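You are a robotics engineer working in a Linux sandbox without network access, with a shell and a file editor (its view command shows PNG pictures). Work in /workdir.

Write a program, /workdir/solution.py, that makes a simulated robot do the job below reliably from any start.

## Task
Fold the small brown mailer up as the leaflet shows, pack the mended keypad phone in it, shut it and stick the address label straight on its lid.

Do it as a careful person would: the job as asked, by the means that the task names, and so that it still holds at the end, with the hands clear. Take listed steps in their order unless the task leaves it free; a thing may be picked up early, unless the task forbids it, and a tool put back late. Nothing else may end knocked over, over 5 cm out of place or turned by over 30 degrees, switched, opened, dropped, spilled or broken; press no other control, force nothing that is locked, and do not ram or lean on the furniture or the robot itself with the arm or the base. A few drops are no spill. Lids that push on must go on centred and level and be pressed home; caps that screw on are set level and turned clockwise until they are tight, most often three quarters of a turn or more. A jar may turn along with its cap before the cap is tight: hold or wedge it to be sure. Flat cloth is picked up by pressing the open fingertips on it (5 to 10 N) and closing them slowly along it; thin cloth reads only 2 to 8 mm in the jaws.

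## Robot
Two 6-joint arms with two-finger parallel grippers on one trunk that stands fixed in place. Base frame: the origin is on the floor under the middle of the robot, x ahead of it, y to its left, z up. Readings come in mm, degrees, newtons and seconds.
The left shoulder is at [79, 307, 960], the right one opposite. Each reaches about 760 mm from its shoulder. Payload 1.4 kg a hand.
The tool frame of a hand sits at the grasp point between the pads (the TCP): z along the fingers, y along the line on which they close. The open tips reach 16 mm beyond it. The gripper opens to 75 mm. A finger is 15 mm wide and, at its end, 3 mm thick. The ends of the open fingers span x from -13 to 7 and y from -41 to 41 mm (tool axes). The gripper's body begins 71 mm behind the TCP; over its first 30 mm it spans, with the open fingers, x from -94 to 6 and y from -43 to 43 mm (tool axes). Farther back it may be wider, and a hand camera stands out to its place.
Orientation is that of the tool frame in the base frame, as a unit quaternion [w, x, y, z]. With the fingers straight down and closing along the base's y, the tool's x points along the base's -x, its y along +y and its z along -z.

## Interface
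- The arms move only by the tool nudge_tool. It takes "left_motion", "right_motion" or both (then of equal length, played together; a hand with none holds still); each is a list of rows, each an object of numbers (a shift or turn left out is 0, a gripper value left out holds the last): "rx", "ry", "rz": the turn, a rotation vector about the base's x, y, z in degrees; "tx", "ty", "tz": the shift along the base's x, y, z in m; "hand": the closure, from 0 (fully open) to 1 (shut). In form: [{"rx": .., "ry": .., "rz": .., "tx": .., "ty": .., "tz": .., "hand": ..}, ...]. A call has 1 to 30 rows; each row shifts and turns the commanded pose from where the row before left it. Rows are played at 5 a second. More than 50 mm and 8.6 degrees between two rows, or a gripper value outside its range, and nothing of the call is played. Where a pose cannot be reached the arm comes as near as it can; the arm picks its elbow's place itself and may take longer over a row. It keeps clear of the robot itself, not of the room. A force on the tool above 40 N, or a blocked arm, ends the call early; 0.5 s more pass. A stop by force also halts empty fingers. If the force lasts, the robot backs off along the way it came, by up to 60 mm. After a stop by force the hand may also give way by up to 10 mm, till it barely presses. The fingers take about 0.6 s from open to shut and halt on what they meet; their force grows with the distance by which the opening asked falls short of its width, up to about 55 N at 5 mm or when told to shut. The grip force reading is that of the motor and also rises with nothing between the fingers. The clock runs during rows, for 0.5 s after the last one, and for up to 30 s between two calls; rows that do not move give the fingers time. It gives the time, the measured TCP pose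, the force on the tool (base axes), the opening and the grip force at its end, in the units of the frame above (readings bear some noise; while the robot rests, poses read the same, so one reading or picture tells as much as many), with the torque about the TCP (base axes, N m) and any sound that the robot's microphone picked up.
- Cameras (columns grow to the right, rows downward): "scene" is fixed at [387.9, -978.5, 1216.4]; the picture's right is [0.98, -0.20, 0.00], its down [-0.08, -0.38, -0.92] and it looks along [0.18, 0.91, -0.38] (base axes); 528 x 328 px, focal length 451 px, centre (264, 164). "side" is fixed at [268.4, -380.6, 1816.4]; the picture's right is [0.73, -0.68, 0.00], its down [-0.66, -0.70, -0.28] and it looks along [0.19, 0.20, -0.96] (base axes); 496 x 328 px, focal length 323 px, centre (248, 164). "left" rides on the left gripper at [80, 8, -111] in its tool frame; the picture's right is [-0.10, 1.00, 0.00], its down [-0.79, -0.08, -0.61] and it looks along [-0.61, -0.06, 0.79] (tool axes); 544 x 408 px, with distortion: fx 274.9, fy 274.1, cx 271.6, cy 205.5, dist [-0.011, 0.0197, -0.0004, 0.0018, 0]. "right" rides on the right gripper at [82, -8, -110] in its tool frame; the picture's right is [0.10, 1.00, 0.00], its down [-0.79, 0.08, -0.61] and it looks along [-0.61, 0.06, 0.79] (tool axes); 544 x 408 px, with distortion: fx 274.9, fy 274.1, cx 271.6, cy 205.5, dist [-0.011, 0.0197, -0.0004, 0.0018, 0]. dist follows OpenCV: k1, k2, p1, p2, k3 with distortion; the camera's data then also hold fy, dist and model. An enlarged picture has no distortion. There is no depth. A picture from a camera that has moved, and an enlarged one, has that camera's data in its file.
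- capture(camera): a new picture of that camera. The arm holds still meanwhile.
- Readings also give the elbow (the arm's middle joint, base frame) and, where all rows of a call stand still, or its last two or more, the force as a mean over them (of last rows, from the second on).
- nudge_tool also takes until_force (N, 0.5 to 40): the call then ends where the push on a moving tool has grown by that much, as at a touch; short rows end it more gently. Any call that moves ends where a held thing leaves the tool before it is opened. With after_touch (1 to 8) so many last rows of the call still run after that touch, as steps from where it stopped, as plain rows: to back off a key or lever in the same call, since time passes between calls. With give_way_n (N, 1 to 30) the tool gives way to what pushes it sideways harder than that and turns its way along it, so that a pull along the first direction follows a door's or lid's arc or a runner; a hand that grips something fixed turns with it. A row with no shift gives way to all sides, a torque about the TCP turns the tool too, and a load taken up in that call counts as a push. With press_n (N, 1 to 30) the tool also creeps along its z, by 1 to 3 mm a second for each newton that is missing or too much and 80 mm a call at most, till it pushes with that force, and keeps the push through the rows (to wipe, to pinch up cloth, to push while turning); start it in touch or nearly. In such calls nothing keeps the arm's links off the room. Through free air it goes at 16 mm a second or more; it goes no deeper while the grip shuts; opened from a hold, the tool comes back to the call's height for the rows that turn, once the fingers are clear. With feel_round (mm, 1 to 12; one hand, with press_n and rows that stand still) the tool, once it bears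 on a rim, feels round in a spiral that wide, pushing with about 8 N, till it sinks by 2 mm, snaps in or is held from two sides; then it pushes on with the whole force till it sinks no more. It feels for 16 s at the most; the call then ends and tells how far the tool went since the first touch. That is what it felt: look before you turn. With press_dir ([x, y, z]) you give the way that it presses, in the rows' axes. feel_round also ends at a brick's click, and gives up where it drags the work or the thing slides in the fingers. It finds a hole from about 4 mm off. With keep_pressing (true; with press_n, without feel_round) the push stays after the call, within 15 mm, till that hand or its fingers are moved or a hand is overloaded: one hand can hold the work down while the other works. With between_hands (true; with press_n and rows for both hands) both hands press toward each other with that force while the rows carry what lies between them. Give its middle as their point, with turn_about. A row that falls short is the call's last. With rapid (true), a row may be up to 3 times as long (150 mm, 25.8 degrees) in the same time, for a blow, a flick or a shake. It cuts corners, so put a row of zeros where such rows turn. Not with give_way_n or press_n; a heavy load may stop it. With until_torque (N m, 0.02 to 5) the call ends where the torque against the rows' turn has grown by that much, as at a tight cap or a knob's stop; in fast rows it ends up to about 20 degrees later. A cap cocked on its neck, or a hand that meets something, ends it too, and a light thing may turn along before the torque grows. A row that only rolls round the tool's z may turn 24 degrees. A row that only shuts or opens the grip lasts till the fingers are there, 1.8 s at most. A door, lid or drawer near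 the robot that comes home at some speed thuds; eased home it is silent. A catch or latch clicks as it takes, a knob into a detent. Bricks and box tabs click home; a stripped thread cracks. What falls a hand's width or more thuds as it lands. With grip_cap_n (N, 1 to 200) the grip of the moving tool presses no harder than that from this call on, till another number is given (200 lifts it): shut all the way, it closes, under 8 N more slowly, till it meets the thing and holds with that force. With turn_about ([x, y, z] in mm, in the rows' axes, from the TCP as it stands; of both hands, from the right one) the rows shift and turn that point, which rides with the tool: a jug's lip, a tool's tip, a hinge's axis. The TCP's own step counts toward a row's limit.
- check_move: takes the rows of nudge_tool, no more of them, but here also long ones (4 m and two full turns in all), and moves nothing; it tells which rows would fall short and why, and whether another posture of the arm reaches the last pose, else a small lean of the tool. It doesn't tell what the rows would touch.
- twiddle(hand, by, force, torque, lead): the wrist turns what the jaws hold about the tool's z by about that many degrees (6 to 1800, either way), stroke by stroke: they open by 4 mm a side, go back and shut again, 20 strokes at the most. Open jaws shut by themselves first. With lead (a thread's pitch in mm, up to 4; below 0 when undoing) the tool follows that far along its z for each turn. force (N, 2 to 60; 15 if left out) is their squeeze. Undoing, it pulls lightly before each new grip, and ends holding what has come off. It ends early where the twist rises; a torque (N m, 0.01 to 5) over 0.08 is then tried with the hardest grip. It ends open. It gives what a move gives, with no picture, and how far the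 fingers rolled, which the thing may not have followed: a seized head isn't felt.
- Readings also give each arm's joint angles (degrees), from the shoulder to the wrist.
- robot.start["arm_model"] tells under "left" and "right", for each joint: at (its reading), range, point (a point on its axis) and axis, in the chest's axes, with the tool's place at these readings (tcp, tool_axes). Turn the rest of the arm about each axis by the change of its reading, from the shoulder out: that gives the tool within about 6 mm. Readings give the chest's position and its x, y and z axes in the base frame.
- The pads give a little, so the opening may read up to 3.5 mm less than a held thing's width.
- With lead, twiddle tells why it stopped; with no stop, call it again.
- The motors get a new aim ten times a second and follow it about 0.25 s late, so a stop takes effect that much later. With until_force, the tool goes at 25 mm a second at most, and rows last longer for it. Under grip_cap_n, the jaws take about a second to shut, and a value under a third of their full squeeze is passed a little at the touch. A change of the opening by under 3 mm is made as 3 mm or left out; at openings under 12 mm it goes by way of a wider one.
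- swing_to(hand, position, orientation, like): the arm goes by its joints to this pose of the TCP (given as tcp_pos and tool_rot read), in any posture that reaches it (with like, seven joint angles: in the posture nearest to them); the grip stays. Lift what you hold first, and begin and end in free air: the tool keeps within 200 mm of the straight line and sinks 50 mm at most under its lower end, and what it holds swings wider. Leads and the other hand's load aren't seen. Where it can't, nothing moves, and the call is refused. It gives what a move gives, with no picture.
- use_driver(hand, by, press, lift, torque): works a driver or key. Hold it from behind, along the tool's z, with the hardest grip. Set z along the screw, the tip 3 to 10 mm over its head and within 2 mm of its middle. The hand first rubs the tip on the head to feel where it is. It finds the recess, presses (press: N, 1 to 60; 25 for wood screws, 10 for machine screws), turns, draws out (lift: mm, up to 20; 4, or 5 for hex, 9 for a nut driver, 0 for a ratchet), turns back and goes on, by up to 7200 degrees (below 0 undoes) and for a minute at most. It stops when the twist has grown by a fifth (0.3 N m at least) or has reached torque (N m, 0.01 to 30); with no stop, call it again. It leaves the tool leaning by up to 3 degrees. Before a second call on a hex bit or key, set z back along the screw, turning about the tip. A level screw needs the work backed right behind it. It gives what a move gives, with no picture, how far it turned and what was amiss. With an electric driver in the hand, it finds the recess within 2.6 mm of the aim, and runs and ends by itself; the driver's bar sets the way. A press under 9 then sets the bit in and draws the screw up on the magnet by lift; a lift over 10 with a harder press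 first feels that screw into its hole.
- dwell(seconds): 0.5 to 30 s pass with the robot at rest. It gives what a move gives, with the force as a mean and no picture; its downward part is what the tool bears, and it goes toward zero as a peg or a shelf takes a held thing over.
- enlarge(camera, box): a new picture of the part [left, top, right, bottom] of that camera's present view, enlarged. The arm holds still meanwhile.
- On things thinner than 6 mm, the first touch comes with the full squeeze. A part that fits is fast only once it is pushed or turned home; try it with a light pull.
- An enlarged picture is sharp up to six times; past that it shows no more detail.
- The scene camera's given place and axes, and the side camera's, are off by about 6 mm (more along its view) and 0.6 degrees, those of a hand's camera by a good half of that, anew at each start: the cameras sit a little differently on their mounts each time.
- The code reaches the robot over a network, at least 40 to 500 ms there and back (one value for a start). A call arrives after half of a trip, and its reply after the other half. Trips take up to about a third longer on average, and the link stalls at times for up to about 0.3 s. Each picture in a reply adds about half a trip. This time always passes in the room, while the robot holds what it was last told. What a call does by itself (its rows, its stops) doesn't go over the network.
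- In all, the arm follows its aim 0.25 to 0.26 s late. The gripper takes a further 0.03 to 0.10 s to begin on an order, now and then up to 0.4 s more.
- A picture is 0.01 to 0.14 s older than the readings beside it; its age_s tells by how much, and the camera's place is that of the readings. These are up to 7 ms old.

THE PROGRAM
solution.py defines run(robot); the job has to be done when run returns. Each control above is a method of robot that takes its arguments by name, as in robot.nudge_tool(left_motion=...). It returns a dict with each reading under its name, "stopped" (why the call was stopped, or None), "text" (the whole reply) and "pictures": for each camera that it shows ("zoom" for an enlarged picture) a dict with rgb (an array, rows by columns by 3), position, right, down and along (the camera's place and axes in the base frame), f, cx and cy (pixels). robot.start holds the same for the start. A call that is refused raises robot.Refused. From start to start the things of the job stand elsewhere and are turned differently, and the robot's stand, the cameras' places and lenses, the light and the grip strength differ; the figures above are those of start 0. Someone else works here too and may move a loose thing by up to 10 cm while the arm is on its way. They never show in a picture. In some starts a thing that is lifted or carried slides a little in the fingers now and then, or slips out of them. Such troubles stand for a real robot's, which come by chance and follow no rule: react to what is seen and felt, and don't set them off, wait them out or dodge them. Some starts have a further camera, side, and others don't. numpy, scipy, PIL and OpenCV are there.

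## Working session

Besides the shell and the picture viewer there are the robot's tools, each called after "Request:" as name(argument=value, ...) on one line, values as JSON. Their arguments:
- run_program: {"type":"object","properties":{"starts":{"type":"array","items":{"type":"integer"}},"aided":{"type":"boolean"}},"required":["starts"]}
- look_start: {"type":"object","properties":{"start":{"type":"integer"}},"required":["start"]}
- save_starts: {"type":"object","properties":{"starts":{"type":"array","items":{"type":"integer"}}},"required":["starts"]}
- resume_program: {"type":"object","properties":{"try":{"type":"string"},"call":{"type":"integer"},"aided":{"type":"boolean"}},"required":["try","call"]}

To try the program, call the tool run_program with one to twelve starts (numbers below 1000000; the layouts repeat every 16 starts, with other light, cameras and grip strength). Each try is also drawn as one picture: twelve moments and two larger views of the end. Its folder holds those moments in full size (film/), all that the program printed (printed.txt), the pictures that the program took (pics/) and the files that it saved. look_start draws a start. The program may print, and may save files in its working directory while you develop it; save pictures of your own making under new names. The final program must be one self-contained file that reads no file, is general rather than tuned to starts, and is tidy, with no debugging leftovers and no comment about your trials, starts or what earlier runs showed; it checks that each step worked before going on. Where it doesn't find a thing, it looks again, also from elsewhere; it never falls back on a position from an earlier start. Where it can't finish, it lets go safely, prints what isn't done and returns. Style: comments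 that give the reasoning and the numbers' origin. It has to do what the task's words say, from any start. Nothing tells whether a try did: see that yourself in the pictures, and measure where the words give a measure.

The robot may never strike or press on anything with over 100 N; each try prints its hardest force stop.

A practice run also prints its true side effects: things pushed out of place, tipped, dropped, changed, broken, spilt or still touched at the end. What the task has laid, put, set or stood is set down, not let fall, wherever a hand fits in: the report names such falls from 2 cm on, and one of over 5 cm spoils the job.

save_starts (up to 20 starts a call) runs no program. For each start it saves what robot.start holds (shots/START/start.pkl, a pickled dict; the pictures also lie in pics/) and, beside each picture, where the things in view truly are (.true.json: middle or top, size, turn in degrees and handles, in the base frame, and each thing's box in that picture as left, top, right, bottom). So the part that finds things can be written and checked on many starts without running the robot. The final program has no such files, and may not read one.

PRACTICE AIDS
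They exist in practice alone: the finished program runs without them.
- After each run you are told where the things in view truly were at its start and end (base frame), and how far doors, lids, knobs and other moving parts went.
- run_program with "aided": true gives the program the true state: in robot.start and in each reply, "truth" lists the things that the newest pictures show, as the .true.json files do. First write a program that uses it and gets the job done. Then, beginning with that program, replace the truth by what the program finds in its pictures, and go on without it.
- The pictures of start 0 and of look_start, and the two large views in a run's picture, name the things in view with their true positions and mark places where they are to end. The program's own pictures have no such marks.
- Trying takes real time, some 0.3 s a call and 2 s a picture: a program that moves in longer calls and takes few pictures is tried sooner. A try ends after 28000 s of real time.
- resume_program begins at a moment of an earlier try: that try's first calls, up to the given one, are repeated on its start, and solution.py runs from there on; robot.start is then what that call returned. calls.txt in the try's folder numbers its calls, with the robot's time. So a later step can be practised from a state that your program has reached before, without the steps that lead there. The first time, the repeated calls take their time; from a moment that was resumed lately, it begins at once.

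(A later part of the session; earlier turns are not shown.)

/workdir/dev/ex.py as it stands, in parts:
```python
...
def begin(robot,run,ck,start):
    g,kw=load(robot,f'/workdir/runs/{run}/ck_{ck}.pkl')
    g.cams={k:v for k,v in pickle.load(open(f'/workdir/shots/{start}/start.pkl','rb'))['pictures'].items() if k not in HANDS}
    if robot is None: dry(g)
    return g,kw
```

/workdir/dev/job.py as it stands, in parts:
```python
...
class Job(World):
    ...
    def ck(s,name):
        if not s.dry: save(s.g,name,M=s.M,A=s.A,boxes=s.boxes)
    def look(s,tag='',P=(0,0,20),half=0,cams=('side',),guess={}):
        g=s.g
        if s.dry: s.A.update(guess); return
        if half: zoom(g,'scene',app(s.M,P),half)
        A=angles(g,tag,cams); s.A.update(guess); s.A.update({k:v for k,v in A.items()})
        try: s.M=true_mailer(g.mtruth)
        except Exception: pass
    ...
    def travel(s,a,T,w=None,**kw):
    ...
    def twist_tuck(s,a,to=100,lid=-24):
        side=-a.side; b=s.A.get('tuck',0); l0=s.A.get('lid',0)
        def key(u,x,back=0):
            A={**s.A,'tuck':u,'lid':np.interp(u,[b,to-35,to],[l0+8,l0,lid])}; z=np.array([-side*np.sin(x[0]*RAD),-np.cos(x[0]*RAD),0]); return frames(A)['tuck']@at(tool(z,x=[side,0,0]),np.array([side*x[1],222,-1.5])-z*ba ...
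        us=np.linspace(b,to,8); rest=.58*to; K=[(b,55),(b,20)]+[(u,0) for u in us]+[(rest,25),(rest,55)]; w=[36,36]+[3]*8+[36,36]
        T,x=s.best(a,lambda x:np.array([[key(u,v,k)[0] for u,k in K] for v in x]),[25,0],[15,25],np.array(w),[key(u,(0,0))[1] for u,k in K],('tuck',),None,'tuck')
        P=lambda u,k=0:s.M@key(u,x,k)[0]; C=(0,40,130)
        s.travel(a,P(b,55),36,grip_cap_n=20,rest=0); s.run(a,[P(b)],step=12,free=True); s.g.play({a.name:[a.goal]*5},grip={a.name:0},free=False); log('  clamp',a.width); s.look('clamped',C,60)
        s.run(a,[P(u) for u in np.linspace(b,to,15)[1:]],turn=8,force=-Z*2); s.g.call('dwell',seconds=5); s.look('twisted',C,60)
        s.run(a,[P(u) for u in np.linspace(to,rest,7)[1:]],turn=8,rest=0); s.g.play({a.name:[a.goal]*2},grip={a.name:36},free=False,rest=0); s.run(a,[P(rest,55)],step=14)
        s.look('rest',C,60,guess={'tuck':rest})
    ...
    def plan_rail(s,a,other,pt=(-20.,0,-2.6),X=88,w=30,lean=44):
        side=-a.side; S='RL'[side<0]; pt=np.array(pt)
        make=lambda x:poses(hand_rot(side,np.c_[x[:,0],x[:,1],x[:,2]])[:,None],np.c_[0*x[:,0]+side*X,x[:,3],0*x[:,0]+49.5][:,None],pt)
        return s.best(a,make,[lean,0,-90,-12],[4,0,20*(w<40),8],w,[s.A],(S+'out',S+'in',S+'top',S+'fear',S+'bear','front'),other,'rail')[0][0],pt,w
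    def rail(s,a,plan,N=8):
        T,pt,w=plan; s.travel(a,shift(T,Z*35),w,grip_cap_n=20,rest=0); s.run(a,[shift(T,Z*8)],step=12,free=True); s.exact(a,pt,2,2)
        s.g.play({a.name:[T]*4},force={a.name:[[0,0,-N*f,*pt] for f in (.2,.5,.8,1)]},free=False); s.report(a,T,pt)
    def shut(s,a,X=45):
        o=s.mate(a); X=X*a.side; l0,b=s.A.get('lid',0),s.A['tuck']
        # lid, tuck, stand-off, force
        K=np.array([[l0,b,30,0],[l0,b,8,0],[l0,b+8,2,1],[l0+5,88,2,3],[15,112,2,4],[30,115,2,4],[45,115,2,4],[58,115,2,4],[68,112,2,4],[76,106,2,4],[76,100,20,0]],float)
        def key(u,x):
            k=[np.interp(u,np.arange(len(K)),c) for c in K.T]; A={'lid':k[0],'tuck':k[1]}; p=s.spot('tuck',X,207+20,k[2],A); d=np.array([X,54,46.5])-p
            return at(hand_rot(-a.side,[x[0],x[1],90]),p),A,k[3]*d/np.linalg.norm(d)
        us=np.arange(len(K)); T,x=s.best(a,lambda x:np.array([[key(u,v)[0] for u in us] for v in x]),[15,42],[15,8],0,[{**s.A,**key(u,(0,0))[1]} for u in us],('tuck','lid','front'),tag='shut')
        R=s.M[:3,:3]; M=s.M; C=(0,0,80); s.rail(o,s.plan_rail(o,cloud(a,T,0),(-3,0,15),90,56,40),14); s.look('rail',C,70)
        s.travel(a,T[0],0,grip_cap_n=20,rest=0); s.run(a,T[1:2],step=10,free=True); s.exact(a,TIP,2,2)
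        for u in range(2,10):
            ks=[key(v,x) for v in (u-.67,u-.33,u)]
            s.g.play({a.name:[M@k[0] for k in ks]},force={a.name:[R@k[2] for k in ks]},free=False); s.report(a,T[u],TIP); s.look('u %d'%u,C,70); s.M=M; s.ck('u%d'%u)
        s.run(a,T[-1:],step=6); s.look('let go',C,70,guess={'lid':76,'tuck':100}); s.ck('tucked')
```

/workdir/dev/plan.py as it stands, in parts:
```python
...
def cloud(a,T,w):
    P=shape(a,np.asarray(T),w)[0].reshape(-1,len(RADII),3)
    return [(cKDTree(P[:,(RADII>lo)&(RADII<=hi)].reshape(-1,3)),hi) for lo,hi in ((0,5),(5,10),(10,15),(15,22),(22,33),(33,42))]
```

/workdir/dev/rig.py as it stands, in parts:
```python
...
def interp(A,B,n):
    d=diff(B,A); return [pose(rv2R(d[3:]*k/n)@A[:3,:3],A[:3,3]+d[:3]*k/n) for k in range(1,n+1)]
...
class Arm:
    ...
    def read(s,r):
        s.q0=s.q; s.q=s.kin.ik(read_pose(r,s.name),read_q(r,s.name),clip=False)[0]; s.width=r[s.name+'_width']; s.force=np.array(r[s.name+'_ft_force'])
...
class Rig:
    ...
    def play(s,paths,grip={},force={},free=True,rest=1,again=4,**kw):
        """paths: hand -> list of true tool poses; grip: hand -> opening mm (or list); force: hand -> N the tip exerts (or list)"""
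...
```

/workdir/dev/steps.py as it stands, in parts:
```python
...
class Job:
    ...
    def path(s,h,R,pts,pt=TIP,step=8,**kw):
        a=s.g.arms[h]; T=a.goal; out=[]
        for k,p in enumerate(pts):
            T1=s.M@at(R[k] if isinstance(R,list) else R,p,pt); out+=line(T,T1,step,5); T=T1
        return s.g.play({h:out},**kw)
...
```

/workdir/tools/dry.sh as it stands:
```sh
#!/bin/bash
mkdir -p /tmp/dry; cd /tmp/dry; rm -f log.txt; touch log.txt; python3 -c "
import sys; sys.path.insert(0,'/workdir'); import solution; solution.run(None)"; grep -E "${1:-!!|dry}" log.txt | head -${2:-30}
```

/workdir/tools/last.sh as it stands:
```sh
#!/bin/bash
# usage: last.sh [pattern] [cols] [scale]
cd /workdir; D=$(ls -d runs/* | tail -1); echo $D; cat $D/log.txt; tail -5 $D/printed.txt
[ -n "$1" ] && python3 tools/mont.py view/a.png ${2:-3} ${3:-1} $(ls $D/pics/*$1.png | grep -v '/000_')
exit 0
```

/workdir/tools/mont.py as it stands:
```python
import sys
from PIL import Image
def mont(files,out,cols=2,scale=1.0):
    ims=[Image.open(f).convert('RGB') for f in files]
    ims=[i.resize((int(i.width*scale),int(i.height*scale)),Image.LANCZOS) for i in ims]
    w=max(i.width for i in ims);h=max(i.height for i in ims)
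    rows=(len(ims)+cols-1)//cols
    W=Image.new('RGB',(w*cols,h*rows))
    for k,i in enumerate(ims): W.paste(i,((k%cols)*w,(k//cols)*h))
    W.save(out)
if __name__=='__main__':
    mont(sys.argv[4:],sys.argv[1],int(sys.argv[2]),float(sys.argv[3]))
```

View /workdir/view/a.png

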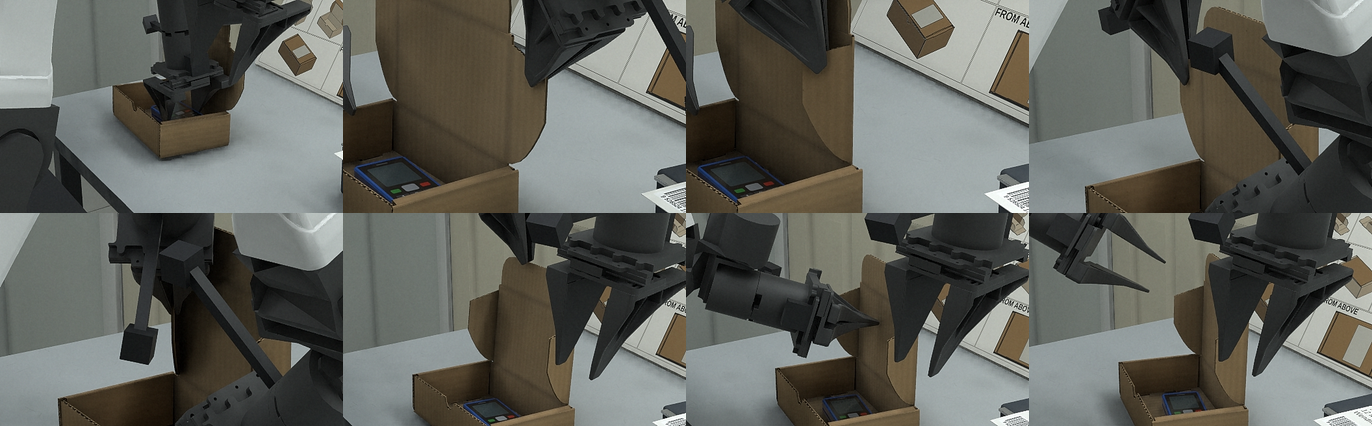

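```bash
cd /workdir && python3 - <<'EOF'
p='dev/job.py'; t=open(p).read()
t=t.replace("np.interp(u,[b,to-35,to],[l0+8,l0,lid])}; z=np.array([-side*np.sin(x[0]*RAD),-np.cos(x[0]*RAD),0])","np.interp(u,[b,to-35,to],[l0,l0,lid])}; z=np.array([-side*np.sin(x[0]*RAD),-np.cos(x[0]*RAD),0])")
t=t.replace("[25,0],[15,25],np.array(w)","[30,0],[15,25],np.array(w)").replace("w=[36,36]+[3]*8+[36,36]","w=[44,44]+[3]*8+[36,36]").replace("s.travel(a,P(b,55),36,","s.travel(a,P(b,55),44,")
t=t.replace("def shut(s,a,X=45)","def shut(s,a,X=25)").replace("X=X*a.side; l0,b","X=X*a.side; l0,b").replace("[15,42],[15,8],0,","[25,42],[10,8],0,")
open(p,'w').write(t)
EOF
cat > solution.py <<'EOF'
import sys; sys.path.insert(0,'/workdir/dev')
from job import *
def run(robot):
    g,kw=begin(robot,'057_start10','wing-1',10); s=j=Job(g,**kw); a=g.right
    s.twist_tuck(g.left); s.ck('tuck'); assert s.A['tuck']>45
    s.shut(g.left)
EOF
tools/dry.sh 'plan|!!|room|aim|want|dry|reach' | grep -v want
```

```text
  plan tuck left [30  0] {'tuck': 8, 'reach': 10, 'Lbear': 16}
  plan shut left [25 42] {'tuck': 15, 'lid': 15, 'Lwing': 18}
  plan rail right [ 41   0 -90 -11] {'other': 10, 'Rwing': 10, 'label': 15}
```

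Request:
resume_program(try="057_start10", call=637, aided=true)

```text
start 10: the program crashed; ended at 963 s after 14 calls; force stops 0; side effects: none; picture: runs/058_start10/film.png
truly, at the start (base frame, mm): small brown mailer middle [401.0, 29.0, 741.0], turned -82.0 degrees; mended keypad phone middle [525.0, 246.0, 748.0], turned -43.0 degrees; small brown mailer inside top [405.0, 29.0, 743.0], turned -82.0 degrees; address label middle [524.0, -251.0, 815.0], turned -97.0 degrees; small brown mailer left inner wall middle [376.0, 199.0, 741.0], turned to 0.0 degrees (shut 90.0, open 0.0); small brown mailer left wall top middle [380.0, 172.0, 741.0], turned to 0.0 degrees (shut 90.0, open 0.0); label feeder middle [562.0, -256.0, 777.0], turned -97.0 degrees; small brown mailer left front ear middle [309.0, 130.0, 741.0], turned to -0.0 degrees (shut 90.0, open 0.0); small brown mailer left outer wall middle [384.0, 145.0, 741.0], turned to 0.0 degrees (shut 90.0, open 0.0); small brown mailer right inner wall middle [425.0, -141.0, 741.0], turned to 0.0 degrees (shut 90.0, open 0.0); small brown mailer right front ear middle [341.0, -94.0, 741.0], turned to -0.0 degrees (shut 90.0, open 0.0); small brown mailer right wall top middle [421.0, -115.0, 741.0], turned to 0.0 degrees (shut 90.0, open 0.0); small brown mailer left back ear middle [461.0, 151.0, 741.0], turned to 0.0 degrees (shut 90.0, open 0.0)
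truly, at the end (base frame, mm): small brown mailer middle [501.0, -9.0, 741.0], turned -91.0 degrees; mended keypad phone middle [504.0, -22.0, 751.0], turned -95.0 degrees; small brown mailer inside top [505.0, -9.0, 743.0], turned -91.0 degrees; address label middle [524.0, -251.0, 815.0], turned -97.0 degrees; small brown mailer tuck flap middle [536.0, -10.0, 910.0], turned to 38.4 degrees (shut 90.0, open 0.0); small brown mailer left lid wing middle [536.0, 75.0, 843.0], turned to 81.4 degrees (shut 90.0, open 0.0); small brown mailer lid middle [552.0, -10.0, 842.0], turned to 1.4 degrees (shut 90.0, open 0.0); small brown mailer left wall top middle [502.0, 81.0, 790.0], turned to 77.4 degrees (shut 90.0, open 0.0); small brown mailer right lid wing middle [534.0, -94.0, 843.0], turned to 81.5 degrees (shut 90.0, open 0.0); small brown mailer front wall middle [447.0, -8.0, 765.0], turned to 90.5 degrees (shut 90.0, open 0.0); small brown mailer left inner wall middle [502.0, 77.0, 767.0], turned to 101.5 degrees (shut 90.0, open 0.0); small brown mailer left outer wall middle [502.0, 84.0, 766.0], turned to 89.6 degrees (shut 90.0, open 0.0); small brown mailer right wall top middle [500.0, -99.0, 790.0], turned to 77.0 degrees (shut 90.0, open 0.0); small brown mailer back wall middle [554.0, -10.0, 766.0], turned to 91.0 degrees (shut 90.0, open 0.0); small brown mailer right inner wall middle [500.0, -96.0, 767.0], turned to 101.9 degrees (shut 90.0, open 0.0); small brown mailer right outer wall middle [499.0, -103.0, 766.0], turned to 89.6 degrees (shut 90.0, open 0.0)
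truly, parts that move: small brown mailer left inner wall turns from 90 (shut) to 0 (open) degrees: 0 at the start, 0 to 101.6 on the way, 101.5 at the end; small brown mailer left wall top turns from 90 (shut) to 0 (open) degrees: 0 at the start, 0 to 77.4 on the way, 77.4 at the end; small brown mailer left front ear turns from 90 (shut) to 0 (open) degrees: -0 at the start, -0 to -0 on the way, -0 at the end; small brown mailer left outer wall turns from 90 (shut) to 0 (open) degrees: 0 at the start, 0 to 90.5 on the way, 89.6 at the end; small brown mailer right inner wall turns from 90 (shut) to 0 (open) degrees: 0 at the start, 0 to 101.9 on the way, 101.9 at the end; small brown mailer right front ear turns from 90 (shut) to 0 (open) degrees: -0 at the start, -0 to 90.1 on the way, 89.5 at the end; small brown mailer right wall top turns from 90 (shut) to 0 (open) degrees: 0 at the start, 0 to 77.5 on the way, 77 at the end; small brown mailer left back ear turns from 90 (shut) to 0 (open) degrees: 0 at the start, 0 to 89.5 on the way, 89.5 at the end
Traceback (most recent call last):
  File "solution.py", line 5, in run
    s.twist_tuck(g.left); s.ck('tuck'); assert s.A['tuck']>45
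                                               ^^^^^^^^^^^^^^
AssertionError
```

```bash
cd /workdir && tools/last.sh zoom 5 0.52 | grep -vE 'plan|== checkpoint u[2-8]' | sed -E 's/ \| seen.*//; s/ [LR](in|out|top|fear|bear)=[0-9-]*//g; s/ back=.. front=..//' | cut -c1-330
```

```text
runs/058_start10
  clamp 11.9
   [clamped #642] ([411.0, 3.0, 741.0], -88.0, 0) Lwing=81 Rwing=81
   [twisted #646] ([469.0, -4.0, 741.0], -90.0, 0) Lwing=81 Rwing=81 lid=6 tuck=68
   [rest #651] ([501.0, -9.0, 741.0], -91.0, 0) Lwing=81 Rwing=81 lid=1 tuck=38
== checkpoint tuck call 651 t 962.2
  File "solution.py", line 5, in run
    s.twist_tuck(g.left); s.ck('tuck'); assert s.A['tuck']>45
                                               ^^^^^^^^^^^^^^
AssertionError
```

View /workdir/view/a.png

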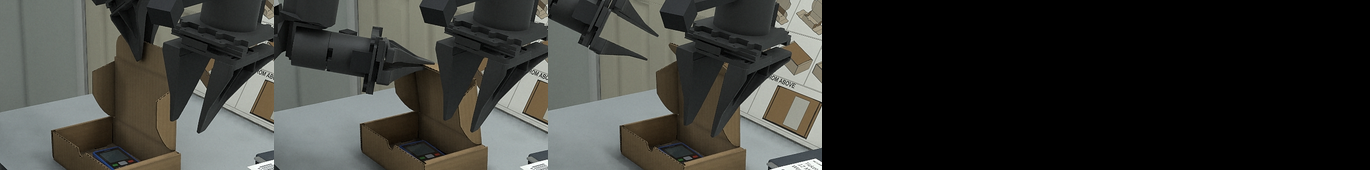

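```bash
cd /workdir && python3 - <<'EOF'
p='dev/job.py'; t=open(p).read()
t=t.replace("s.rail(o,s.plan_rail(o,cloud(a,T,0),(-3,0,15),90,56,40),14); s.look('rail',C,70)","pass")
t=t.replace("s.run(a,[P(b)],step=12,free=True); s.g.play({a.name:[a.goal]*5}","s.run(a,[P(b)],step=12,free=True); s.g.play({a.name:[a.goal]*8}")
open(p,'w').write(t)
EOF
cat > solution.py <<'EOF'
import sys; sys.path.insert(0,'/workdir/dev')
from job import *
def run(robot):
    g,kw=begin(robot,'057_start10','wing-1',10); s=j=Job(g,**kw); o=g.right
    s.rail(o,s.plan_rail(o,None,(-3,0,15),90,56,41),14); s.look('rail',(0,0,80),70)
    s.twist_tuck(g.left); s.ck('tuck'); assert s.A['tuck']>45
    s.shut(g.left)
EOF
tools/dry.sh 'plan|!!|room|aim|want|dry|reach' | grep -v want
```

```text
  plan rail right [ 41   0 -90 -12] {'Rwing': 11, 'label': 16, 'reach': 16}
  plan tuck left [30  0] {'tuck': 8, 'reach': 10, 'Lbear': 16}
  plan shut left [25 42] {'tuck': 15, 'lid': 15, 'Lwing': 18}
```

```bash
cd /workdir && cat solution.py && tools/dry.sh 'plan|!!|room|aim|want|dry' | cut -c1-250 | tail -30
```

```text
import sys; sys.path.insert(0,'/workdir/dev')
from job import *
def run(robot):
    g,kw=begin(robot,'057_start10','wing-1',10); s=j=Job(g,**kw); o=g.right
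    s.rail(o,s.plan_rail(o,None,(-3,0,15),90,56,41),14); s.look('rail',(0,0,80),70)
    s.twist_tuck(g.left); s.ck('tuck'); assert s.A['tuck']>45
    s.shut(g.left)
  plan rail right [ 41   0 -90 -12] {'Rwing': 11, 'label': 16, 'reach': 16}
  at [ 87.6 -11.8  55.7] want [ 90.  -12.   49.5] [0. 0. 0.]
  plan tuck left [30  0] {'tuck': 8, 'reach': 10, 'Lbear': 16}
  plan shut left [25 42] {'tuck': 15, 'lid': 15, 'Lwing': 18}
  at [ 24.1  41.  163.9] want [ 25.   40.  163.1] [0. 0. 0.]
  at [ 24.1  28.5 154.2] want [ 25.   27.4 154. ] [0. 0. 0.]
  at [ 25.   11.4 139.6] want [ 25.   11.2 139.4] [0. 0. 0.]
  at [ 26.2 -11.7 124. ] want [ 25.  -10.7 124.2] [0. 0. 0.]
  at [ 26.7 -29.9 105.1] want [ 25.  -28.5 104.6] [0. 0. 0.]
  at [ 26.6 -41.2  84.3] want [ 25.  -39.5  84.4] [0. 0. 0.]
  at [ 26.4 -47.7  67.1] want [ 25.  -45.7  67.6] [0. 0. 0.]
  at [ 26.3 -52.   52.9] want [ 25.  -49.7  53.6] [0. 0. 0.]
```

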